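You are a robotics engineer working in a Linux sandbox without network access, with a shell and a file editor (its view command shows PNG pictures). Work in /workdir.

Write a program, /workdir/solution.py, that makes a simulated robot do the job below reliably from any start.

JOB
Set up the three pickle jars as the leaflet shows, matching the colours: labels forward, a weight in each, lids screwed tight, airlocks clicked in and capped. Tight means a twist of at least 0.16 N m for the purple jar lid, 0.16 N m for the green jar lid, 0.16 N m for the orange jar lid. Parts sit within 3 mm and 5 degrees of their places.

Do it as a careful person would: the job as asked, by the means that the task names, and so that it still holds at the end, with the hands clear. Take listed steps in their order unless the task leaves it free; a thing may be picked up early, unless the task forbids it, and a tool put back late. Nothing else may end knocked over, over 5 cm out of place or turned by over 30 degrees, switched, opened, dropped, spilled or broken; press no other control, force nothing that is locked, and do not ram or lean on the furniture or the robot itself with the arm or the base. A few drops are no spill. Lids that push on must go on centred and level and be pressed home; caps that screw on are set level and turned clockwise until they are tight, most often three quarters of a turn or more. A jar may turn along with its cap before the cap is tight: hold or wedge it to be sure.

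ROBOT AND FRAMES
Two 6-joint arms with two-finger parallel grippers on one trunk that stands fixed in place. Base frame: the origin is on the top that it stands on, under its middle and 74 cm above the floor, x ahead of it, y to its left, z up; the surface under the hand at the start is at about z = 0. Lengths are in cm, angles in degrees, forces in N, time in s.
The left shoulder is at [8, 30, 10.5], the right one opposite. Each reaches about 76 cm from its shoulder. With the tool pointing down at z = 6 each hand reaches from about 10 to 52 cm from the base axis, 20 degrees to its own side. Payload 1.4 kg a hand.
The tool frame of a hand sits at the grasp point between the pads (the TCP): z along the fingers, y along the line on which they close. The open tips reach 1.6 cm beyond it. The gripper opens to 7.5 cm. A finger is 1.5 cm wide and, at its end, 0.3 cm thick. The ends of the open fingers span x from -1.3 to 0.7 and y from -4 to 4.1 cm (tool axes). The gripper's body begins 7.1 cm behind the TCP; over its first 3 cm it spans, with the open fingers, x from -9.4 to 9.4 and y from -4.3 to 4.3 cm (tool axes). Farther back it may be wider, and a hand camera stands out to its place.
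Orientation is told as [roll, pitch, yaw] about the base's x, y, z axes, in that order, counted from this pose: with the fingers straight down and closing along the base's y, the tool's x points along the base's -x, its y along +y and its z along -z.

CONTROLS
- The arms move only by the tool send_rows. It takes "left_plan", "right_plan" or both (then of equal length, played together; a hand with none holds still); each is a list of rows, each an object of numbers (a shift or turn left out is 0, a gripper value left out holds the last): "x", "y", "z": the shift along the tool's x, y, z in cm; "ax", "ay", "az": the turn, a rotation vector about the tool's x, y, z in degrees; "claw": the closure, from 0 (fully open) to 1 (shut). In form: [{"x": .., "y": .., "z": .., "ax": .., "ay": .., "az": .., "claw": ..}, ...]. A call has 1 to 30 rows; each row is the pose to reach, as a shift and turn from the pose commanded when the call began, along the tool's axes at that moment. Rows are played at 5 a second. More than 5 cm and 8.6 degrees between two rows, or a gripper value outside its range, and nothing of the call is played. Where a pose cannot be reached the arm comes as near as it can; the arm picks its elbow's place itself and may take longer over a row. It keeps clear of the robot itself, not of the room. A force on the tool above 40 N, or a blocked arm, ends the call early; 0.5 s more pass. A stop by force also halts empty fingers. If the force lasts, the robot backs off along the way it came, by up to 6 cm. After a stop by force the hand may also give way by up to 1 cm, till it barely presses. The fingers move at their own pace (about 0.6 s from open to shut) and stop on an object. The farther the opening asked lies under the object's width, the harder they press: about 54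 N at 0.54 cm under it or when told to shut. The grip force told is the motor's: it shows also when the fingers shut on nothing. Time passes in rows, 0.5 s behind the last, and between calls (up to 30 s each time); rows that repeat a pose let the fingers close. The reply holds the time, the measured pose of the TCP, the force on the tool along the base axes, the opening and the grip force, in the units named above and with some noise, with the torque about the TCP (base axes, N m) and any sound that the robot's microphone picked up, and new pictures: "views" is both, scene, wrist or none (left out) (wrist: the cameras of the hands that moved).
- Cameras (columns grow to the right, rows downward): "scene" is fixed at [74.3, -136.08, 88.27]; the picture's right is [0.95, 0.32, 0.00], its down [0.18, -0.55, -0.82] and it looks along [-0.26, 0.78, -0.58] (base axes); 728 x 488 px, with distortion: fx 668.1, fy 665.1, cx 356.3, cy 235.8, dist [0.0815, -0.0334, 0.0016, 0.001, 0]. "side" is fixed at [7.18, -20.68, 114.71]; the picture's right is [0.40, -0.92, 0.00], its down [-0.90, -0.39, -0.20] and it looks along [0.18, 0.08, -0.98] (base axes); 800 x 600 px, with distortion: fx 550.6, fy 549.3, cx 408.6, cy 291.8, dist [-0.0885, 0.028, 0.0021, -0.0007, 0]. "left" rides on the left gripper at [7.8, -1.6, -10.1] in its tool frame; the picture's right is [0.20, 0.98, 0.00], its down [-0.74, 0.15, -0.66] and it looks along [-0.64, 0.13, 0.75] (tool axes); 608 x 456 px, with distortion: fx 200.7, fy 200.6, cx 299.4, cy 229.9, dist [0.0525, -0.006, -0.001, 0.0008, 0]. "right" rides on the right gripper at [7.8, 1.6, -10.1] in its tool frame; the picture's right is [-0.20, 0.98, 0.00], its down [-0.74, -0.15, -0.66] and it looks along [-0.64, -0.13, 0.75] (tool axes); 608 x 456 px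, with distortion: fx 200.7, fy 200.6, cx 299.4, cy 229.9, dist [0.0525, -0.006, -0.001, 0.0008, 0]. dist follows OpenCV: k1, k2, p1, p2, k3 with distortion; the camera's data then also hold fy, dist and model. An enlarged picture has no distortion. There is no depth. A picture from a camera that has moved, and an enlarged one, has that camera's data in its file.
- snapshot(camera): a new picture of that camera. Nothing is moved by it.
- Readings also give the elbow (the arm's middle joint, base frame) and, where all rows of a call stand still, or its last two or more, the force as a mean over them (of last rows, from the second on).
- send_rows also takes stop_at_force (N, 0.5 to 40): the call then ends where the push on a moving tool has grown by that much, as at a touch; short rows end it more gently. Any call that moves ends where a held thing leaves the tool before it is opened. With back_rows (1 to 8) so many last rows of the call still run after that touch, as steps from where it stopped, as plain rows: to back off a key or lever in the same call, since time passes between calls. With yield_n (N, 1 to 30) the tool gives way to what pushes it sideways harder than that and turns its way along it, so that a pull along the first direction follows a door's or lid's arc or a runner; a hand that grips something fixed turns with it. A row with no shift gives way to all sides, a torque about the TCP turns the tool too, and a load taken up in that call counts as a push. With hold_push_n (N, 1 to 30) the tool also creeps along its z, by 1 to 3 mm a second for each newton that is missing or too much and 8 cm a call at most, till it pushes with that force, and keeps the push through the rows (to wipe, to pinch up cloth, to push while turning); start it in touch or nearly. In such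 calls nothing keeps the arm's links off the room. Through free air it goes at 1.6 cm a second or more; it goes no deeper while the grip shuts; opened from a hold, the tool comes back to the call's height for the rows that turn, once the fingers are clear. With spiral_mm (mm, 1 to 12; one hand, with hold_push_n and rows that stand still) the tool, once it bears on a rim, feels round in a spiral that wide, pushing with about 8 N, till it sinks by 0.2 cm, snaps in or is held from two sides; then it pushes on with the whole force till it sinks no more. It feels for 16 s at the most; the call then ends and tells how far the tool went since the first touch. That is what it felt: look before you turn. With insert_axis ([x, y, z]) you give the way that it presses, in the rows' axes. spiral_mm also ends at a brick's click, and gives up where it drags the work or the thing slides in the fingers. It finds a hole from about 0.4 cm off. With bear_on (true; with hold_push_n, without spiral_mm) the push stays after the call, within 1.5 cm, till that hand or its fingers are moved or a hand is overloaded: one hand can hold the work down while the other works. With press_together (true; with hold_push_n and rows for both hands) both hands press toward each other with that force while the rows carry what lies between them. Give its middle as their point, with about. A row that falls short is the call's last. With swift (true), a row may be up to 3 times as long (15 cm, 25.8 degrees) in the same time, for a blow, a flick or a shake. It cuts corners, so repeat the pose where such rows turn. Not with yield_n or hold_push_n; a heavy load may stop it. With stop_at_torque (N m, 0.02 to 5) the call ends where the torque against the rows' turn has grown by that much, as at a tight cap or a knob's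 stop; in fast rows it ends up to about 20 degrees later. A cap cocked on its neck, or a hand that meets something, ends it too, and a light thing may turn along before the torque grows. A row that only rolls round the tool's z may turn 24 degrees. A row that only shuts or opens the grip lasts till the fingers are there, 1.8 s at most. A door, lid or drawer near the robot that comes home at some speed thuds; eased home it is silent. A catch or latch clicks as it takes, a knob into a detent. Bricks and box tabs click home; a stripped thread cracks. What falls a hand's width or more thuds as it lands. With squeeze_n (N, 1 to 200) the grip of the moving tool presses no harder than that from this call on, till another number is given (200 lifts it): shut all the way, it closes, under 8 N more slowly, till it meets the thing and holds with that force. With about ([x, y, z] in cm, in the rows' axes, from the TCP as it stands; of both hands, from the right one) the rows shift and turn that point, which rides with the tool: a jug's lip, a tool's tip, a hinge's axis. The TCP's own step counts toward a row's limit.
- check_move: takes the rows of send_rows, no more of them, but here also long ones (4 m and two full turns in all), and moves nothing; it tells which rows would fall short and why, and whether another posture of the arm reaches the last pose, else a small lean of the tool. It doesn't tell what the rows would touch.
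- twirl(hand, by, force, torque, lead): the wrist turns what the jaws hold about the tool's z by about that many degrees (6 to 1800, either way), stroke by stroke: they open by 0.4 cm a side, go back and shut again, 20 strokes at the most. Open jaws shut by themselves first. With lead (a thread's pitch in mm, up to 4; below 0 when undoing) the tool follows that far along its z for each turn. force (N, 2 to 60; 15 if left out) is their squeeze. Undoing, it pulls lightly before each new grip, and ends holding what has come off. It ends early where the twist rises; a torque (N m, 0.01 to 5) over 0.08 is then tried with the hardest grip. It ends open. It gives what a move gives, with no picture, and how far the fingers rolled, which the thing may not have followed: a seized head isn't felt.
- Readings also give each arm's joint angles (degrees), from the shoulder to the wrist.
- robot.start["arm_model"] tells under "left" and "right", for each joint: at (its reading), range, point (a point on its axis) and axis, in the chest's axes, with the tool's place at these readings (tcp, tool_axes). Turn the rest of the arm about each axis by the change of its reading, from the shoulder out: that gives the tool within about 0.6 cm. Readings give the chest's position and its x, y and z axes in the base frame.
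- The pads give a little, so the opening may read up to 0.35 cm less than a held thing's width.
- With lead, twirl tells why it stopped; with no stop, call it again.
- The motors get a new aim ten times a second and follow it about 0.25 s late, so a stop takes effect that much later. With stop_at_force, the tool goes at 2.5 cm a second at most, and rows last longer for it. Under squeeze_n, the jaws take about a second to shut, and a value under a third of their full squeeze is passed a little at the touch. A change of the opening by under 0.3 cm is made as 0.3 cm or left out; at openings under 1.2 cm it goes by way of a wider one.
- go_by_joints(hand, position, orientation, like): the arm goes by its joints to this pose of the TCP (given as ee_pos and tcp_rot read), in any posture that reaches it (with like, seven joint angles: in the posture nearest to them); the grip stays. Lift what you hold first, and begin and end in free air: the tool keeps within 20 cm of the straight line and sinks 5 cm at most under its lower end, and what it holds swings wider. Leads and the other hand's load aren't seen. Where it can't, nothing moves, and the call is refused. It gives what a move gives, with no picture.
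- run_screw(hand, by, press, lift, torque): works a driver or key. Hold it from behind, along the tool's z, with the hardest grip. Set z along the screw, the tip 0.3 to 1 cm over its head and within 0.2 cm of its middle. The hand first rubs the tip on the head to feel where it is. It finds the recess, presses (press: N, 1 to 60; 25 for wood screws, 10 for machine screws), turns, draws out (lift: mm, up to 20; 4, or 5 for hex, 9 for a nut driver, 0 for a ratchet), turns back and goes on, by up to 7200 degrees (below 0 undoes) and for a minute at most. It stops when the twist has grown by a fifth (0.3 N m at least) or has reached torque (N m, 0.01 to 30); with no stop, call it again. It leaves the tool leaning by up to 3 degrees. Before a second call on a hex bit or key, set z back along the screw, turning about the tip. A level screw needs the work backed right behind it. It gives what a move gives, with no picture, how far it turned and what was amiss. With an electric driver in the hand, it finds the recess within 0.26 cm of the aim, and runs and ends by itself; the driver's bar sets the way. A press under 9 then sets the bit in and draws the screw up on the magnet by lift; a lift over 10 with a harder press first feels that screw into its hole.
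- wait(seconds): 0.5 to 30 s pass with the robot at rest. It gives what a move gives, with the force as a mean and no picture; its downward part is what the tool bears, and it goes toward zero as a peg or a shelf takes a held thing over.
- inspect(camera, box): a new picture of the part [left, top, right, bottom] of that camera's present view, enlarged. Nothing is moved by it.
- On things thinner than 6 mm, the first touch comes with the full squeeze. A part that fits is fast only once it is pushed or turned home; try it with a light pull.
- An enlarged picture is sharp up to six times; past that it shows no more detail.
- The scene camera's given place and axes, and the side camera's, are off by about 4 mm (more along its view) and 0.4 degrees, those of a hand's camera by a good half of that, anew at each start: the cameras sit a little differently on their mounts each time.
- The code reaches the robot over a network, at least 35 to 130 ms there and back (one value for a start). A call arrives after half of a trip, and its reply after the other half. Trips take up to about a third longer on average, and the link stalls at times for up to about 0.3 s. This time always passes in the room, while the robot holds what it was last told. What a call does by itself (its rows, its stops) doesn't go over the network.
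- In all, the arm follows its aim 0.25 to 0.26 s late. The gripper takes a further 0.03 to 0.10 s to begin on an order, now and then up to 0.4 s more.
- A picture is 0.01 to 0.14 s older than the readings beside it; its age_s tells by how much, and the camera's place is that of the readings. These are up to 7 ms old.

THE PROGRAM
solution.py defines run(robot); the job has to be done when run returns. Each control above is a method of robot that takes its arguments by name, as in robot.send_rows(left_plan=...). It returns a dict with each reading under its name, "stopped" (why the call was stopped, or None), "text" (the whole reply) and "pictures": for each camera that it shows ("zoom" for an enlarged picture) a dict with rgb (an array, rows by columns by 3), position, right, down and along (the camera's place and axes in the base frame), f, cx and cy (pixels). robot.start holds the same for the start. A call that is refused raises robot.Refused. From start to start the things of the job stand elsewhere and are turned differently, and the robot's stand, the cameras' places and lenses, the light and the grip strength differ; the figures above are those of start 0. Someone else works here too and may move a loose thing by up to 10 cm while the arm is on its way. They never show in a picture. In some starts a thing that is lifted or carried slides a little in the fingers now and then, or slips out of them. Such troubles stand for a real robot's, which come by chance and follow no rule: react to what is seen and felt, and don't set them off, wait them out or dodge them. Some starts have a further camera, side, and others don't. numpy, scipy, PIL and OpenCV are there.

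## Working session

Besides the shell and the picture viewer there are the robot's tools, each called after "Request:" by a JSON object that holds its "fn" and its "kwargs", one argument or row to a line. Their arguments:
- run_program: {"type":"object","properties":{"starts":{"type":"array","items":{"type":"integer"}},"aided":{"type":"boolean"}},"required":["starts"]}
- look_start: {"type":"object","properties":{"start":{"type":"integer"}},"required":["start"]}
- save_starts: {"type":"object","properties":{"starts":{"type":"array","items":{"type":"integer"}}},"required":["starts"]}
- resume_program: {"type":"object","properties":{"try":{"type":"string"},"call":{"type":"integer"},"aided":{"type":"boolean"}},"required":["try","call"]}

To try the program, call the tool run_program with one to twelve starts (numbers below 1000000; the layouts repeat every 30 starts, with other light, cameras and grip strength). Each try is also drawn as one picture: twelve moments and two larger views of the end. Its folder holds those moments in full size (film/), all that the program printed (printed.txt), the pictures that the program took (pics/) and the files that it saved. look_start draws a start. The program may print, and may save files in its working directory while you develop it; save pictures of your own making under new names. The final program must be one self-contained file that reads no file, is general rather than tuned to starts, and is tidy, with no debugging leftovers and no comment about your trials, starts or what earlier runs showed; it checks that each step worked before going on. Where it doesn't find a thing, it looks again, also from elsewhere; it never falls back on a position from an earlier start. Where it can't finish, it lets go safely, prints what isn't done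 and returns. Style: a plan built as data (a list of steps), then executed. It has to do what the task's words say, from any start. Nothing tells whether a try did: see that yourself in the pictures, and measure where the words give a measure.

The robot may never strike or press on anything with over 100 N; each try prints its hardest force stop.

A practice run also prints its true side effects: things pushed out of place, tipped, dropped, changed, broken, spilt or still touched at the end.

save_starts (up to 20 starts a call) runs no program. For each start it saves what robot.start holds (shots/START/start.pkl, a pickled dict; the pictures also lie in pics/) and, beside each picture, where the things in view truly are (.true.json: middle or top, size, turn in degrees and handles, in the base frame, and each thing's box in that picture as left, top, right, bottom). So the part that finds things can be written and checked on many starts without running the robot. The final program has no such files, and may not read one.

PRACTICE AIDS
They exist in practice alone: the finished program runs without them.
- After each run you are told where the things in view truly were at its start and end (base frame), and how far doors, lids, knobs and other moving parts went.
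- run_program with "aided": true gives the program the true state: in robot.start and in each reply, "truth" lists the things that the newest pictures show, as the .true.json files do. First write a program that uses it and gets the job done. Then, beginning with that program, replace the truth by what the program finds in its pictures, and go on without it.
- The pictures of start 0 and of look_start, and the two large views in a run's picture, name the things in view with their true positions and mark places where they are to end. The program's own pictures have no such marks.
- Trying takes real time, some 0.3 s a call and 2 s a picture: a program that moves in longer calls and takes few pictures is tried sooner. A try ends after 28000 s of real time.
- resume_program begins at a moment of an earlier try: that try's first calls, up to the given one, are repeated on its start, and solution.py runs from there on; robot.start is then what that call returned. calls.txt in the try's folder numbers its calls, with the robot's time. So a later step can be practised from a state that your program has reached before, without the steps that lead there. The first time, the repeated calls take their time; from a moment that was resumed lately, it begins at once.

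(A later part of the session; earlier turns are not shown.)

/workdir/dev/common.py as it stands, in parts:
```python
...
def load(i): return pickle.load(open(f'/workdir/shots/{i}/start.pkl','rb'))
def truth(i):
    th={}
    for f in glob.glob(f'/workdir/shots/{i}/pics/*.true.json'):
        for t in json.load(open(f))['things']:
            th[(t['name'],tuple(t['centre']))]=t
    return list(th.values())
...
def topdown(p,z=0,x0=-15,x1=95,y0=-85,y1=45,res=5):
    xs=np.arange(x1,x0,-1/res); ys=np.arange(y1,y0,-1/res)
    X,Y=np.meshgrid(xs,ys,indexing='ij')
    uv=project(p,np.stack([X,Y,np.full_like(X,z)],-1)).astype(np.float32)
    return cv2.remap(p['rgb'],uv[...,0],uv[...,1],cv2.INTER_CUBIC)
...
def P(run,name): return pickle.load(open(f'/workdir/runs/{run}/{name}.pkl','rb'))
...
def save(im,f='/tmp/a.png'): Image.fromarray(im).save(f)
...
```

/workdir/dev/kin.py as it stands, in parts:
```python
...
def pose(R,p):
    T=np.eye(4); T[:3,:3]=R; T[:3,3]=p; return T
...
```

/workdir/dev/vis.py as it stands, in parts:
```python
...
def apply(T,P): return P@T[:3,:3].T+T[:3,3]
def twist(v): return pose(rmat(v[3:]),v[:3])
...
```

View /workdir/start0/pics/000_scene.png

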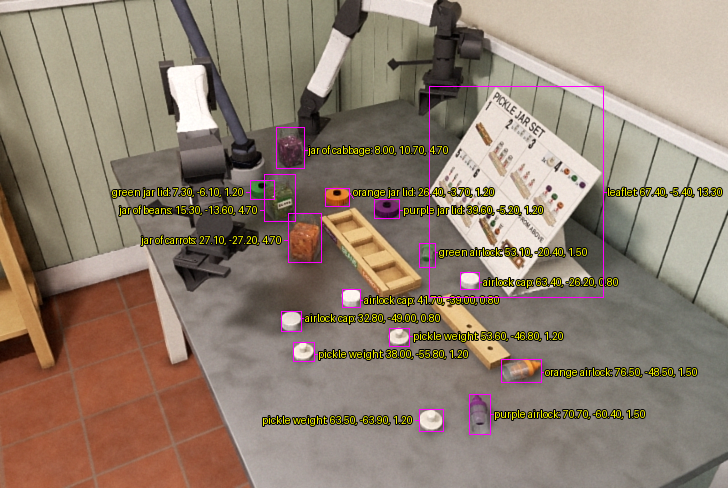

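View /workdir/start0/pics/000_side.png

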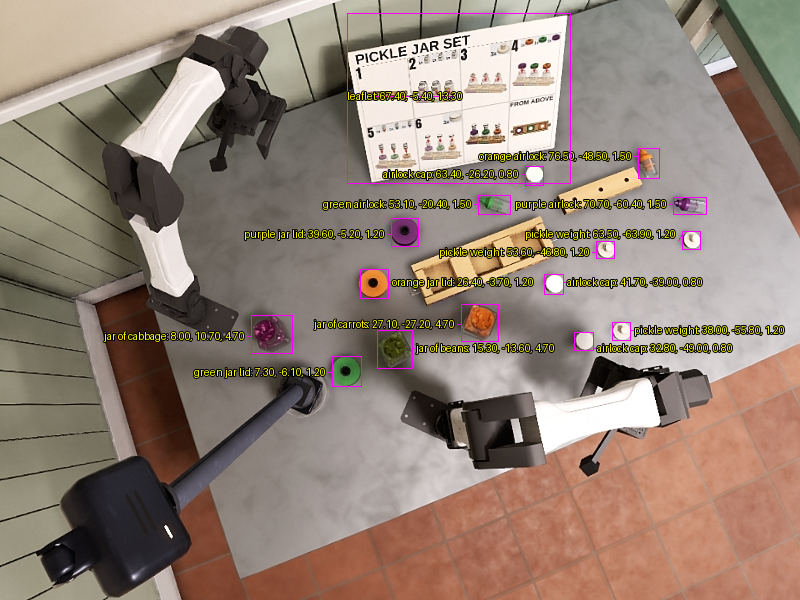

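View /tmp/a.png

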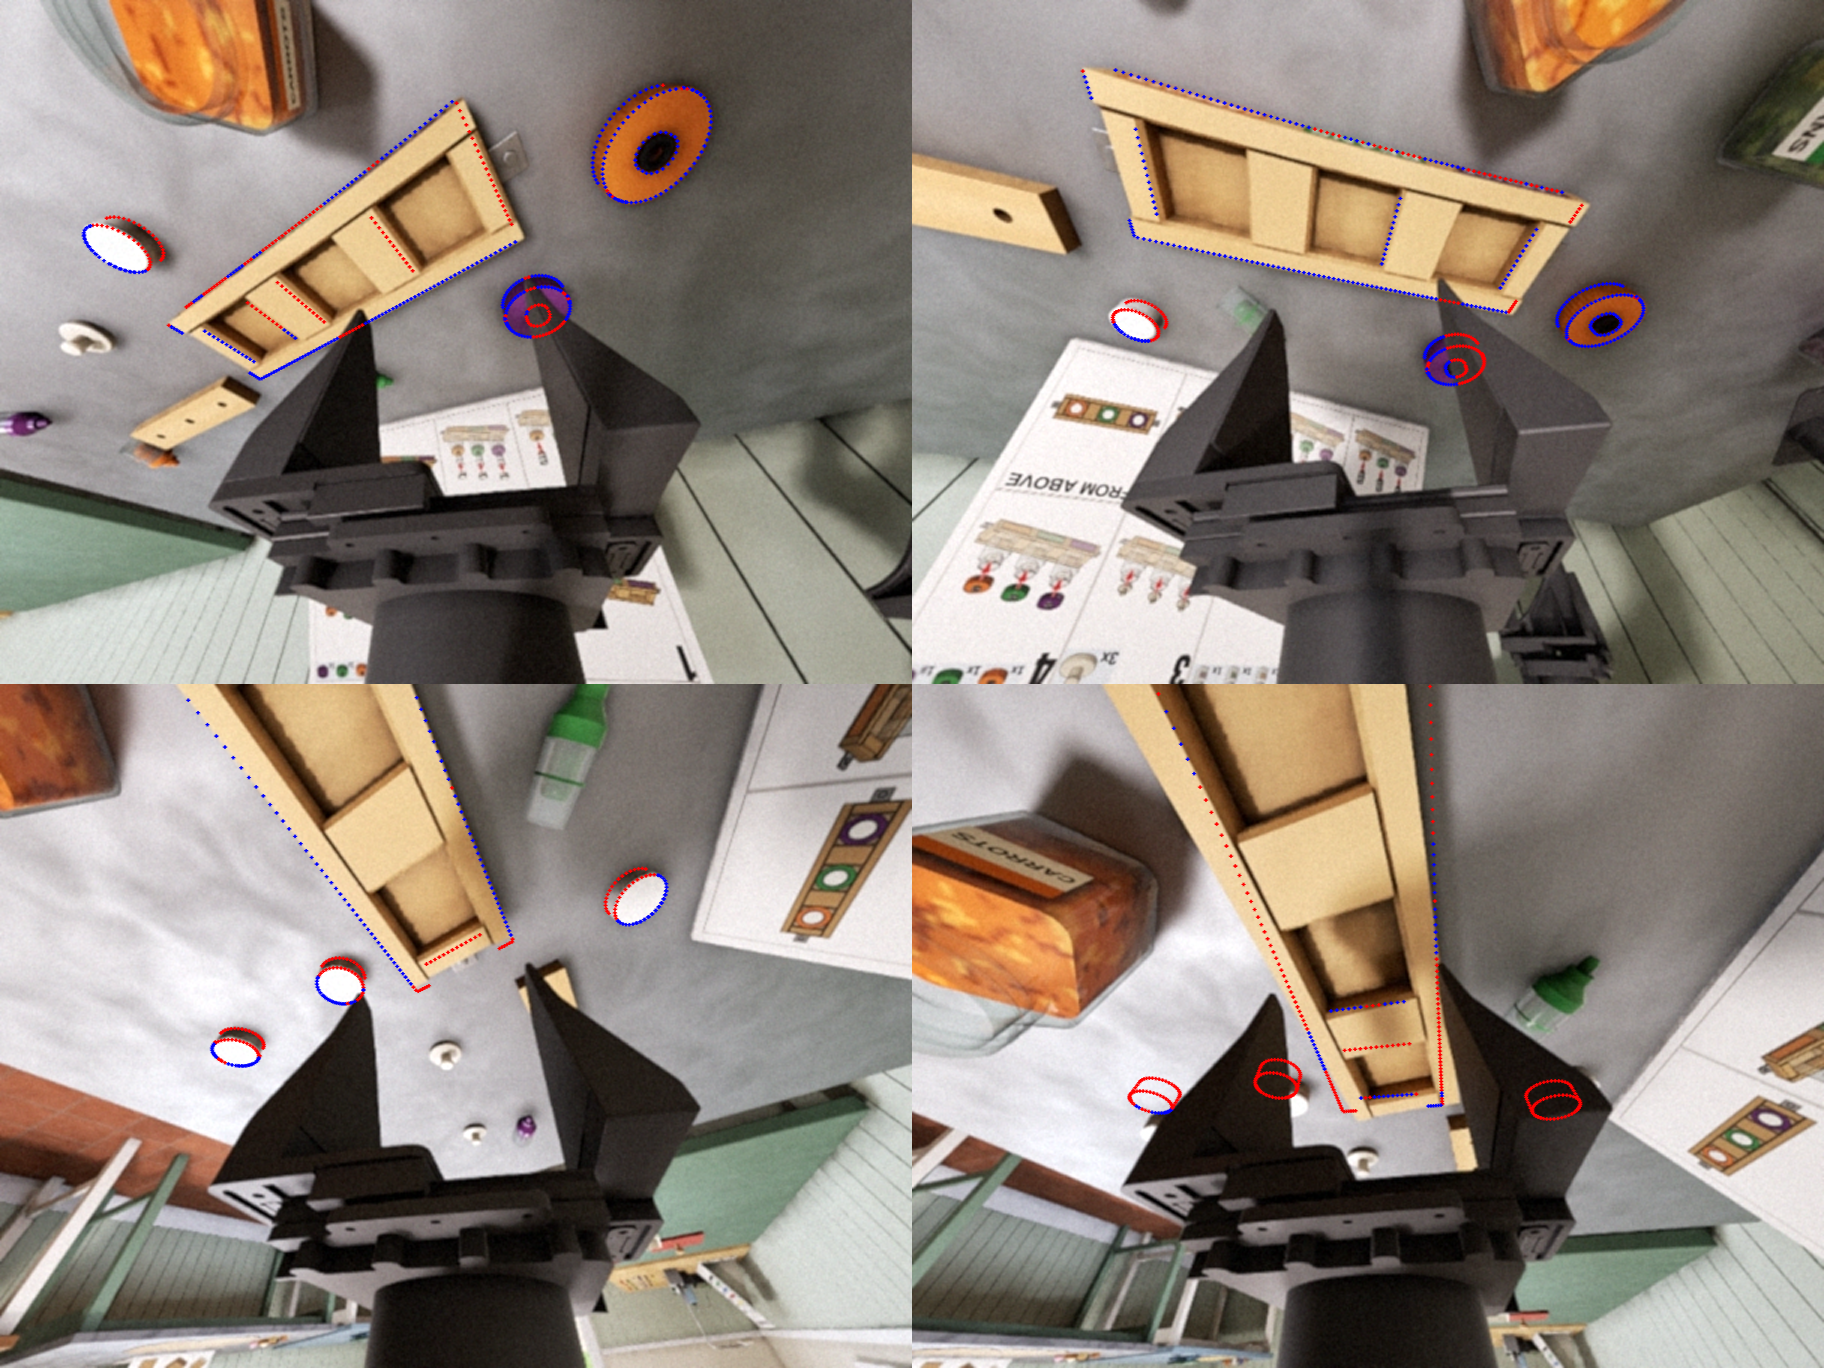

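```bash
cd /workdir; cat /tmp/o30.txt; cat solution.py; python -c "
import sys; sys.path.insert(0,'dev')
from common import *
for t in truth(0): print(t)
"
```

```text
r00 [27.5 16.9 81.5 81.3  0.  -0.3] [0.25 0.37 0.07] [ 0.32 -2.5   2.16] 0.67 [0.06 0.05 0.03 0.11 0.22 0.06]
r01 [ 34.   12.8  87.1  80.4   0.  -52.8] [0.06 0.39 0.01] [ 1.68 -1.23  2.55] 0.61 [0.04 0.04 0.04 0.09 0.18 0.05]
r02 [20.8 12.7 87.2 80.4  0.2 53. ] [ 0.21  0.23 -0.12] [-0.84 -1.61  1.95] 0.65 [0.07 0.09 0.07 0.34 0.27 0.1 ]
r03 [19.1  5.5 95.4 79.3 -0.1 96.6] [ 0.25  0.03 -0.11] [-1.77 -0.46  1.97] 0.46 [0.04 0.04 0.02 0.12 0.14 0.04]
r04 [ 27.3  -6.2 107.9  53.8   0.2   0.2] [ 0.21  0.06 -0.43] [ 0.14 -1.71  2.06] 0.69 [0.04 0.06 0.03 0.15 0.17 0.05]
r05 [ 23.8  -4.  105.3  58.2 -15.  -35.5] [ 0.25  0.34 -0.16] [ 1.09 -2.13  1.46] 0.71 [0.05 0.04 0.04 0.1  0.19 0.05]
r06 [ 30.9  -3.8 105.2  58.6  15.1  35.4] [ 0.11 -0.17 -0.51] [-1.35 -1.25  2.33] 0.64 [0.06 0.03 0.03 0.08 0.21 0.05]
r07 [27.4 16.9 81.6 81.4  0.2  0.3] [0.26 0.39 0.07] [ 0.45 -2.59  2.21] 0.65 [0.06 0.05 0.03 0.11 0.22 0.06]
r08 [11.6 26.2 68.5 84.2  0.1  0.1] [ 0.15 -0.14  0.03] [-0.31 -2.4   2.16] 0.62 [0.05 0.05 0.03 0.11 0.18 0.06]
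r09 [ 17.5  22.9  73.7  83.8   0.1 -53.7] [ 0.23  0.06 -0.24] [ 1.13 -0.85  2.36] 0.63 [0.05 0.04 0.03 0.1  0.19 0.05]
r10 [ 5.8 22.6 74.  83.5  0.2 54. ] [-0.26 -0.02 -0.08] [-1.85 -1.07  2.25] 0.5 [0.07 0.04 0.06 0.13 0.24 0.09]
r11 [ 4.6 15.2 84.  81.2  0.2 97.8] [ 0.1  -0.57  0.4 ] [-3.54 -1.21  1.18] 0.44 [0.05 0.07 0.04 0.15 0.16 0.06]
r12 [11.6  3.3 98.7 53.6  0.1  0.1] [ 0.21 -0.29 -0.35] [-0.61 -2.13  2.12] 0.65 [0.04 0.06 0.02 0.14 0.16 0.05]
r13 [  8.5   5.3  96.   58.2 -14.9 -35.3] [ 0.42  0.73 -0.82] [ 2.56 -1.81  2.27] 0.61 [0.05 0.08 0.04 0.17 0.16 0.06]
r14 [14.4  5.4 95.8 58.5 14.5 34.8] [-0.11 -0.15 -0.12] [-1.14 -1.38  2.61] 0.55 [0.06 0.03 0.05 0.12 0.2  0.08]
r15 [11.6 26.5 68.2 84.2  0.1  0.2] [0.14 0.02 0.01] [-0.34 -2.38  1.84] 0.63 [0.05 0.05 0.02 0.11 0.18 0.06]
r16 [ 0.  36.5 51.8 83.9 -0.1  0.3] [ 0.02 -0.92 -0.1 ] [-2.71 -1.73  1.84] 0.55 [0.07 0.16 0.05 0.59 0.23 0.11]
r17 [  5.1  33.7  57.4  84.    0.1 -54.7] [ 0.52 -0.04 -0.46] [ 1.47 -1.26  2.43] 0.65 [0.04 0.04 0.05 0.12 0.17 0.05]
r18 [-5.1 34.1 56.3 84.7 -0.3 54.5] [ 0.16 -0.11 -0.11] [-1.98 -1.6   1.81] 0.5 [0.11 0.06 0.04 0.14 0.38 0.11]
r19 [-6.2 28.3 66.  84.1 -0.3 98.2] [-0.06  0.2  -0.16] [-1.34  0.09  2.02] 0.47 [0.04 0.06 0.05 0.23 0.14 0.07]
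r20 [-0.1 17.4 82.1 56.2  0.1  0.5] [ 0.22 -0.24 -0.25] [-0.52 -2.09  2.07] 0.52 [0.07 0.16 0.05 0.58 0.23 0.15]
r21 [ -2.6  19.7  78.3  61.6 -14.7 -34.8] [ 0.25 -0.4  -0.38] [ 0.06 -2.01  1.52] 0.71 [0.04 0.06 0.05 0.15 0.19 0.05]
r22 [ 2.5 19.7 78.5 61.5 14.6 34.6] [ 0.23 -0.1  -0.31] [-1.04 -2.29  2.44] 0.49 [0.11 0.03 0.04 0.13 0.4  0.09]
r23 [ 0.  36.6 51.8 83.5  0.2  0.3] [ 0.13 -0.37 -0.15] [-1.83 -1.92  1.69] 0.53 [0.07 0.15 0.04 0.59 0.25 0.11]
r24 [11.5 27.2 83.1 69.7 -0.1  0. ] [0.14 0.03 0.06] [-0.21 -2.1   1.93] 0.62 [0.02 0.02 0.02 0.06 0.13 0.05]
r25 [ 17.5  22.8  89.7  67.7  -0.2 -53.7] [ 0.49 -0.13 -0.05] [ 0.94 -1.54  2.11] 0.5 [0.02 0.03 0.02 0.08 0.14 0.05]
r26 [ 5.6 22.9 89.5 67.7 -0.1 53.7] [ 0.13  0.37 -1.06] [ 3.8  -0.45 -1.64] 0.17 [0.09 0.03 0.06 0.23 0.26 0.16]
r27 [ 4.3 15.8 99.3 65.2 -0.1 97.4] [-0.35  0.32 -0.04] [-1.86  0.2   2.14] 0.49 [0.03 0.04 0.02 0.18 0.13 0.08]
r28 [11.4 27.3 83.1 69.5 -0.2  0.3] [ 0.15 -0.11  0.02] [-0.2  -2.29  2.26] 0.61 [0.02 0.02 0.02 0.06 0.14 0.05]
lid_w_full [52.1 22.9 84.6 72.1  0.  -0.1] [-0.11  0.63  0.26] [ 1.23 -0.69  2.53] 0.67 [0.04 0.03 0.06 0.23 0.22 0.11]
jar_w_full [  7.2  -3.3 101.8  81.5   0.   -0.2] [0.21 0.02 0.02] [-0.13 -2.27  2.13] 0.59 [0.05 0.07 0.03 0.11 0.13 0.09]
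cap_w_full [-14.2  32.3  77.3  70.2   0.    0. ] [-0.03 -0.24  0.04] [ 0.12 -2.65  3.01] 0.43 [0.04 0.04 0.02 0.14 0.2  0.13]
air_w_full [11.4 55.3 32.1 82.3 -0.2 -0.3] [ 0.12 -0.18 -0.4 ] [-1.63 -1.61  1.12] 0.42 [0.07 0.08 0.22 0.96 0.51 0.24]
import sys, os, time
sys.path.insert(0,'/workdir/dev')
from kin import *
from common import project
np.set_printoptions(precision=2,suppress=True)
def run(robot):
    log=[]; A=Arm(robot,'right',log)
    P=robot.start['pictures']
    def zoom(name,cam,c,half):
        p=P[cam] if cam in('side','scene') else A.shot(name+'_full')
        uv=project(p,np.array(c,float)); d=np.linalg.norm(np.array(c)-p['position']); h=half*p['f']/d
        H,W=p['rgb'].shape[:2]
        return A.shot(name,[max(0,uv[0]-h*1.33),max(0,uv[1]-h),min(W,uv[0]+h*1.33),min(H,uv[1]+h)],cam)
    low=P['side']['position'][2]<60
    if low:
        A.joints(tool([20,-30,25],0,40,0))
        for k,t in enumerate(robot.start['truth']):
            n=t['name'].replace(' ','_')
            if n in('leaflet','airlock_stand'): continue
            zoom(f'{n}_{k}','side',t['centre'],3 if 'jar_of' not in n else 6)
        zoom('rack','side',[45,-28,2],6)
        zoom('stand','side',[66,-41,1],8)
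    else:
        A.joints(tool([30,-55,25],-45,50,0))
        p=np.array([48,-45,32.]); d=p-P['side']['position']; d/=np.linalg.norm(d)
        z=np.array([0.94,-0.34,0]); z-=d*(z@d); z/=np.linalg.norm(z)
        for i,(roll,claw) in enumerate(((0,0),(90,0),(0,1),(90,1))):
            R=np.column_stack([d,np.cross(z,d),z])@rot(Z,roll)
            A.joints(pose(R,p),claw=claw); robot.wait(seconds=1)
            zoom(f'grip{i}','side',p-9*z,15); zoom(f'tip{i}','side',p-2*z,8)
            if roll==0: zoom(f'wtip{i}','right',p,5)
{'name': 'jar of cabbage', 'centre': [8.0, 10.7, 4.7], 'size': [5.6, 5.6, 9.4], 'yaw': 140.0, 'tilt': 0, 'foot_top_z': [0.0, 9.4]}
{'name': 'pickle weight', 'centre': [53.6, -46.8, 1.2], 'size': [3.8, 3.8, 2.4], 'yaw': 169.0, 'tilt': 0, 'foot_top_z': [0.0, 2.5]}
{'name': 'airlock cap', 'centre': [63.4, -26.2, 0.8], 'size': [3.8, 3.8, 1.6], 'yaw': 118.0, 'tilt': 0, 'foot_top_z': [0.0, 1.6]}
{'name': 'jar of beans', 'centre': [15.3, -13.6, 4.7], 'size': [5.6, 5.6, 9.4], 'yaw': 51.0, 'tilt': 0, 'foot_top_z': [0.0, 9.4]}
{'name': 'pickle weight', 'centre': [38.0, -55.8, 1.2], 'size': [3.8, 3.8, 2.4], 'yaw': -143.0, 'tilt': 0, 'foot_top_z': [0.0, 2.5]}
{'name': 'airlock cap', 'centre': [41.7, -39.0, 0.8], 'size': [3.8, 3.8, 1.6], 'yaw': -31.0, 'tilt': 0, 'foot_top_z': [0.0, 1.6]}
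{'name': 'jar of carrots', 'centre': [27.1, -27.2, 4.7], 'size': [5.6, 5.6, 9.4], 'yaw': -179.0, 'tilt': 0, 'foot_top_z': [0.0, 9.4]}
{'name': 'pickle weight', 'centre': [63.5, -63.9, 1.2], 'size': [3.8, 3.8, 2.4], 'yaw': 16.0, 'tilt': 0, 'foot_top_z': [0.0, 2.5]}
{'name': 'airlock cap', 'centre': [32.8, -49.0, 0.8], 'size': [3.8, 3.8, 1.6], 'yaw': 42.0, 'tilt': 0, 'foot_top_z': [0.0, 1.6]}
{'name': 'purple jar lid', 'centre': [39.6, -5.2, 1.2], 'size': [5.8, 5.8, 2.4], 'yaw': -95.0, 'tilt': 0, 'foot_top_z': [0.0, 2.4]}
{'name': 'purple airlock', 'centre': [70.7, -60.4, 1.5], 'size': [3.0, 3.0, 6.7], 'yaw': -75.0, 'tilt': 90, 'foot_top_z': [0.0, 3.0]}
{'name': 'green jar lid', 'centre': [7.3, -6.1, 1.2], 'size': [5.8, 5.8, 2.4], 'yaw': -118.0, 'tilt': 0, 'foot_top_z': [0.0, 2.4]}
{'name': 'green airlock', 'centre': [53.1, -20.4, 1.5], 'size': [3.0, 3.0, 6.7], 'yaw': -85.0, 'tilt': 90, 'foot_top_z': [0.0, 3.0]}
{'name': 'orange jar lid', 'centre': [26.4, -3.7, 1.2], 'size': [5.8, 5.8, 2.4], 'yaw': -146.0, 'tilt': 0, 'foot_top_z': [0.0, 2.4]}
{'name': 'orange airlock', 'centre': [76.5, -48.5, 1.5], 'size': [3.0, 3.0, 6.7], 'yaw': -142.0, 'tilt': 90, 'foot_top_z': [0.0, 3.0]}
{'name': 'leaflet', 'centre': [67.4, -5.4, 13.3], 'size': [42.0, 19.3, 26.5], 'yaw': -55.0, 'tilt': 0, 'foot_top_z': [0.0, 26.5], 'box': [-23, 153, 172, 470]}
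```

```bash
cd /workdir; cat > /tmp/ba2.py <<'EOF'
import sys; sys.path.insert(0,'/workdir/dev')
from common import *; from vis import *
from scipy.optimize import least_squares
np.set_printoptions(precision=2,suppress=True,linewidth=200)
run=sys.argv[1]
obs,objs=pickle.load(open(f'/tmp/obs_{run}.pkl','rb'))
def chain(q):
    # joint origins and axes, mass points
    R1=rot(Z,q[0]); b=BASE['right']
    a=np.radians([q[1],q[1]+q[2]-BEND,q[1]+q[2]+q[3]])
    u=lambda t:R1@np.array([np.sin(t),0,np.cos(t)])
    s=b+R1@[2,0,0]; e=s+L1*u(a[0]); w=e+L2*u(a[1]); v=w+L4*u(a[2])
    R4=R1@rot(Y,q[1]+q[2]+q[3]); R5=R4@rot(X,q[4]); R6=R5@rot(Z,q[5])
    O=[b,s,e,w,v,v]; A=[Z,R1@Y,R1@Y,R1@Y,R4@X,R5@Z]
    M=[(1,(s+e)/2,1.2),(2,(e+w)/2,0.9),(3,(w+v)/2+0*v,0.45),(4,v,0.4),(5,v+R6@[0.3,0,5],0.7)]
    tau=np.array([sum(np.cross(p-O[i],[0,0,-9.81*m])@A[i]/100 for j,p,m in M if j>=i) for i in range(6)])
    return O,A,tau
good=[o for o in obs if o[3]['w'].mean()>0.4]
taus=[chain(o[0])[2] for o in good]
print(np.min(taus,0),np.max(taus,0))
def resid(x,mode):
    off=x[:6]; he=x[6:12]; k=x[12:18]; ob=x[18:18+3*len(objs)].reshape(-1,3); dims=x[18+3*len(objs):]
    out=[]
    for (q,T,v,info,D),tau in zip(good,taus):
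        dq=off+k*tau
        Tt=fk('right',q+dq)@inv(fk('right',q))@T@twist(he)
        E=info['E']; idx=(E[:,9]//100).astype(int); P=E[:,:3].copy()
        r=idx==0; T0=objs[0][1]; L=apply(inv(T0),P[r])
        L=L*[1+dims[0]/15,1+dims[1]/4.5,1+dims[2]/2.5]
        P[r]=apply(T0@pose(rot(Z,ob[0,2]),[0,0,0]),L)
        P[:,:2]+=ob[idx,:2]
        uv=v.pix(apply(T@inv(Tt),P))
        ok=info['w']>0.5
        out.append((((uv-info['hit'])*info['n']).sum(1))[ok])
    return out
n=18+3*len(objs)+3
for mode,sig in (('he',[1e-3]*6+[0.5]*3+[3]*3+[1e-3]*6),('off',[3]*6+[0.2]*3+[0.3]*3+[1e-3]*6),('off+he',[3]*6+[0.5]*3+[3]*3+[1e-3]*6),('off+k',[3]*6+[0.2]*3+[0.3]*3+[1e-3,0.5,0.5,2,2,2])):
    sig=np.array(sig+[0.3,0.3,1]+[0.05,0.05,1]*(len(objs)-1)+[0.2]*3)
    f=lambda x:np.r_[np.concatenate(resid(x,mode))*0.3,x/sig]
    s=least_squares(f,np.zeros(n),loss='soft_l1',f_scale=0.3,x_scale=sig,max_nfev=12)
    r=resid(s.x,mode)
    print(mode,'rms',np.sqrt(np.mean(np.concatenate(r)**2)),'med',np.median(np.abs(np.concatenate(r))))
    print(' off',s.x[:6],'he',s.x[6:12],'k',s.x[12:18],'rack',s.x[18:21],'dims',s.x[-3:])
    print(' ',np.array([np.sqrt(np.mean(a**2)) for a in r]))
EOF
python /tmp/ba2.py 005_start0 & python /tmp/ba2.py 005_start30 > /tmp/o2.txt; wait; cat /tmp/o2.txt
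```

```text
[ 0.    4.41  4.85 -0.03 -0.07 -0.  ] [ 0.   11.49  5.47  0.53  0.07  0.  ]
he rms 1.3113678618541034 med 0.7408438740140533
 off [-0.  0. -0. -0.  0. -0.] he [-0.1   0.5  -0.12  0.12 -0.72  1.99] k [-0.    0.01 -0.07  0.    0.    0.  ] rack [-0.29  0.38  0.06] dims [-0.29 -0.04  0.03]
  [1.16 1.14 0.61 1.23 1.06 1.15 1.15 1.25 1.13 1.31 0.98 2.01 1.51 1.41 0.86 0.96 0.61 1.35 1.07 1.54 1.4  1.21 0.57 0.83 1.38 2.22 1.39 2.1  1.39 1.91 2.45]
off rms 0.9603330074995097 med 0.4892468826726992
 off [-0.21 -0.03  0.35 -1.47 -0.04  2.05] he [-0.09  0.32 -0.46  0.03 -0.43  0.08] k [ 0.  0.  0.  0. -0.  0.] rack [ 0.18  0.35 -0.25] dims [-0.15 -0.   -0.04]
  [0.72 1.33 0.53 0.97 0.65 0.76 0.62 0.79 0.85 0.7  0.64 1.76 1.08 1.07 0.44 0.68 0.59 0.85 0.8  0.85 1.53 0.8  0.55 0.7  1.11 1.85 1.35 0.97 0.73 0.91 1.91]
off+he rms 0.9615149320890679 med 0.47899547604704723
 off [-0.19 -0.08  0.41 -1.48 -0.01 -3.7 ] he [-0.13  0.75 -0.45  0.03 -0.45  5.8 ] k [-0.  0.  0.  0. -0.  0.] rack [ 0.16  0.34 -0.21] dims [-0.16 -0.   -0.04]
  [0.74 1.32 0.51 0.96 0.68 0.76 0.63 0.79 0.83 0.7  0.61 1.81 1.02 1.06 0.43 0.65 0.59 0.84 0.79 0.84 1.52 0.78 0.52 0.66 1.08 1.85 1.4  0.99 0.79 0.9  1.98]
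off+k rms 0.8950642280257726 med 0.4266568230634179
 off [-0.19 -1.42  2.12 -1.48 -0.09  2.05] he [-0.11  0.33 -0.15  0.06 -0.41  0.05] k [ 0.    0.08 -0.26  0.9   0.68  0.06] rack [ 0.01  0.34 -0.2 ] dims [-0.19 -0.01 -0.05]
  [0.67 1.29 0.62 1.   0.58 0.71 0.57 0.78 0.9  0.6  0.46 1.91 1.07 0.59 0.45 0.65 0.6  0.87 0.62 0.84 0.93 0.68 0.5  0.73 0.87 1.64 1.24 1.08 0.59 1.29 1.93]
[ 0.    4.45  4.85 -0.02 -0.07 -0.  ] [ 0.   11.45  5.47  0.52  0.07  0.  ]
he rms 1.3520456551502589 med 0.7858997871010935
 off [-0.  0. -0.  0. -0. -0.] he [ 0.15  0.19  0.16  0.08 -0.82  1.94] k [ 0.    0.02 -0.08  0.   -0.   -0.  ] rack [-0.2   0.32  0.1 ] dims [-0.27 -0.02  0.01]
  [1.11 1.01 0.72 1.27 1.1  1.17 1.21 1.11 1.58 1.14 1.01 1.81 1.29 1.73 0.81 1.5  0.89 1.39 1.07 1.2  2.06 1.34 1.1  1.32 0.82 1.3  2.53 1.28 2.03 1.51 1.83 1.92]
off rms 0.9646039950233953 med 0.5140444256255841
 off [-0.26 -0.13  0.52 -1.63 -0.16  2.01] he [ 0.14  0.04 -0.22  0.13 -0.54  0.02] k [ 0.    0.01  0.    0.   -0.   -0.  ] rack [ 0.28  0.3  -0.17] dims [-0.14  0.02 -0.07]
  [0.56 0.64 0.49 0.99 0.85 0.86 1.21 0.6  0.9  0.59 0.61 1.56 0.69 1.4  0.41 1.04 1.07 0.79 0.86 1.41 1.09 1.47 0.83 0.96 0.71 0.99 2.01 1.16 0.81 0.59 0.97 1.59]
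off+he rms 0.9651018299779099 med 0.5098654981453068
 off [-0.28 -0.1   0.5  -1.59 -0.17 -0.06] he [ 0.14  0.21 -0.21  0.15 -0.55  2.08] k [ 0.    0.01  0.    0.   -0.   -0.  ] rack [ 0.26  0.29 -0.19] dims [-0.15  0.02 -0.07]
  [0.56 0.65 0.48 1.   0.83 0.87 1.2  0.59 0.89 0.6  0.61 1.57 0.69 1.39 0.4  1.03 1.09 0.79 0.89 1.4  1.11 1.47 0.84 0.98 0.71 0.98 2.05 1.14 0.8  0.6  0.97 1.6 ]
off+k rms 0.8656264976867396 med 0.40263969459104737
 off [-0.24 -1.41  2.82 -1.81 -0.18  1.99] he [ 0.12  0.04 -0.01  0.13 -0.52 -0.  ] k [-0.    0.08 -0.34  0.89 -0.54 -0.  ] rack [ 0.12  0.29 -0.13] dims [-0.17  0.01 -0.08]
  [0.55 0.54 0.57 1.   0.76 0.65 0.66 0.55 0.82 0.57 0.44 1.69 0.74 1.   0.64 0.98 1.09 0.8  0.63 1.3  0.71 0.63 0.59 0.92 0.67 0.78 2.   1.11 0.98 0.49 1.32 1.63]
```

```bash
cd /workdir
cat > /tmp/l.py <<'EOF'
import sys; sys.path.insert(0,'/workdir/dev')
from common import *
ab={'jar of':'J','lid':'L','weight':'W','airlock cap':'C','stand':'S','leaflet':'F','airlock':'A'}
for i in range(30):
    s=load(i); out=[]
    for t in truth(i):
        k=next(v for a,v in ab.items() if a in t['name'])
        x,y=t['centre'][:2]; r=np.hypot(x-6,y+30); rl=np.hypot(x-6,y-30)
        if k=='F': out.append(f"F({x:.0f},{y:.0f},{t['yaw']:.0f})"); continue
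        if k=='S': continue
        if min(r,rl)>66: out.append(f"{k}far{min(r,rl):.1f}"+(f"/{((t['yaw']+180-np.degrees(np.arctan2(y+30,x-6))+180)%360-180):.0f}" if k=='A' else ''))
        elif min(r,rl)<16: out.append(f"{k}near{'R' if r<rl else 'L'}{min(r,rl):.0f}")
        elif r>58 and rl<r: out.append(f"{k}left({x:.0f},{y:.0f})")
        elif np.hypot(x,y)<13: out.append(f"{k}pole({x:.0f},{y:.0f})")
    print(i,' '.join(out),'| R',np.round(s['right_ee_pos']).astype(int),'L',np.round(s['left_ee_pos']).astype(int))
EOF
python /tmp/l.py
cat > /tmp/m.py <<'EOF'
import sys; sys.path.insert(0,'/workdir/dev')
from common import *
ims=[]
for i in map(int,sys.argv[1:]):
    s=load(i); p=s['pictures']['side']
    im=topdown(p,0,-35,100,-90,75,3).copy()
    f=lambda x,y:(int((75-y)*3),int((100-x)*3))
    for b in (30,-30): cv2.circle(im,f(6,b),68*3,(255,255,0),1); cv2.circle(im,f(6,b),3,(255,0,0),-1)
    cv2.putText(im,str(i),(5,25),0,0.9,(255,0,0),2); ims.append(im)
save(np.vstack([np.hstack(ims[k:k+4]) for k in range(0,len(ims),4)]))
EOF
python /tmp/m.py 1 2 3 4 6 7 8 9 10 11 12 13
```

```text
0 Wfar66.7 Afar71.5/130 Lpole(7,-6) Afar72.9/53 F(67,-5,-55) | R [ 18 -53  13] L [40 30 13]
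1 Wfar72.4 LnearL12 | R [ 40 -30  13] L [31 30 13]
2 Wfar76.0 Cfar66.1 | R [ 40 -30  13] L [40 30 11]
3 Cfar73.8 Lleft(34,22) F(66,2,-43) | R [ 21 -52  13] L [40 30 13]
4 Jpole(12,5) JnearL14 | R [ 40 -30  13] L [40 30 13]
5 Cfar69.3 LnearR13 LnearL14 F(61,9,-53) | R [ 40 -30  13] L [39 22 13]
6 Jpole(4,-9) Jleft(38,23) Wfar74.7 LnearL16 | R [ 40 -30  13] L [40 30 13]
7 WnearR15 | R [ 16 -54  13] L [40 30 12]
8 Jleft(57,22) CnearR9 Lleft(53,10) AnearR15 | R [ 40 -30  13] L [40 30 13]
9 Cfar71.8 LnearL14 Afar71.1/85 | R [ 40 -30  13] L [40 30 13]
10  | R [ 40 -30  13] L [40 30 13]
11 Jleft(55,6) Wpole(1,10) Jleft(55,19) CnearL10 Lfar69.0 Lfar70.5 F(53,-37,174) | R [ 39 -22  13] L [40 30 13]
12 Jpole(8,-9) Cfar72.9 | R [ 40 -30  13] L [40 30 13]
13 Wfar67.2 JnearL15 Jpole(4,-10) F(50,23,-34) | R [ 40 -30  13] L [30 24 13]
14 Jleft(58,25) Lleft(32,33) | R [ 40 -30  13] L [40 30 13]
15 Lleft(34,21) Lleft(26,26) Afar67.3/-155 | R [ 40 -30  13] L [40 30 13]
16 Wfar74.8 Wfar66.3 LnearR16 F(62,5,-51) | R [ 18 -53  13] L [40 30 14]
17 Wfar67.3 Jleft(34,25) JnearR14 | R [ 40 -30  13] L [31 30 13]
18 Cfar66.7 Lpole(10,-5) | R [ 40 -30  13] L [40 30 13]
19 LnearL16 F(50,23,-44) | R [ 26 -48  13] L [30 24 14]
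20 Cfar75.3 Jleft(30,26) | R [ 40 -30  13] L [40 30 11]
21  | R [ 18 -53  13] L [40 30 13]
22  | R [ 40 -30  13] L [40 30 13]
23 Wfar72.1 LnearL12 F(64,11,-43) | R [ 18 -53  13] L [40 30 14]
24 Cfar69.5 Lpole(12,-1) Lleft(44,19) | R [ 40 -30  13] L [40 30 12]
25 Jleft(36,22) Wfar73.0 Cfar69.4 LnearR13 | R [ 40 -30  13] L [40 30 14]
26 CnearR16 Jleft(44,23) | R [ 16 -54  13] L [40 30 12]
27 JnearR15 Jpole(10,-3) Lleft(58,2) | R [ 16 -54  13] L [40 30 13]
28 Afar73.5/162 | R [ 40 -30  13] L [30 24 13]
29 Jpole(9,6) F(57,2,-46) | R [ 16 -54  13] L [40 30 13]
```

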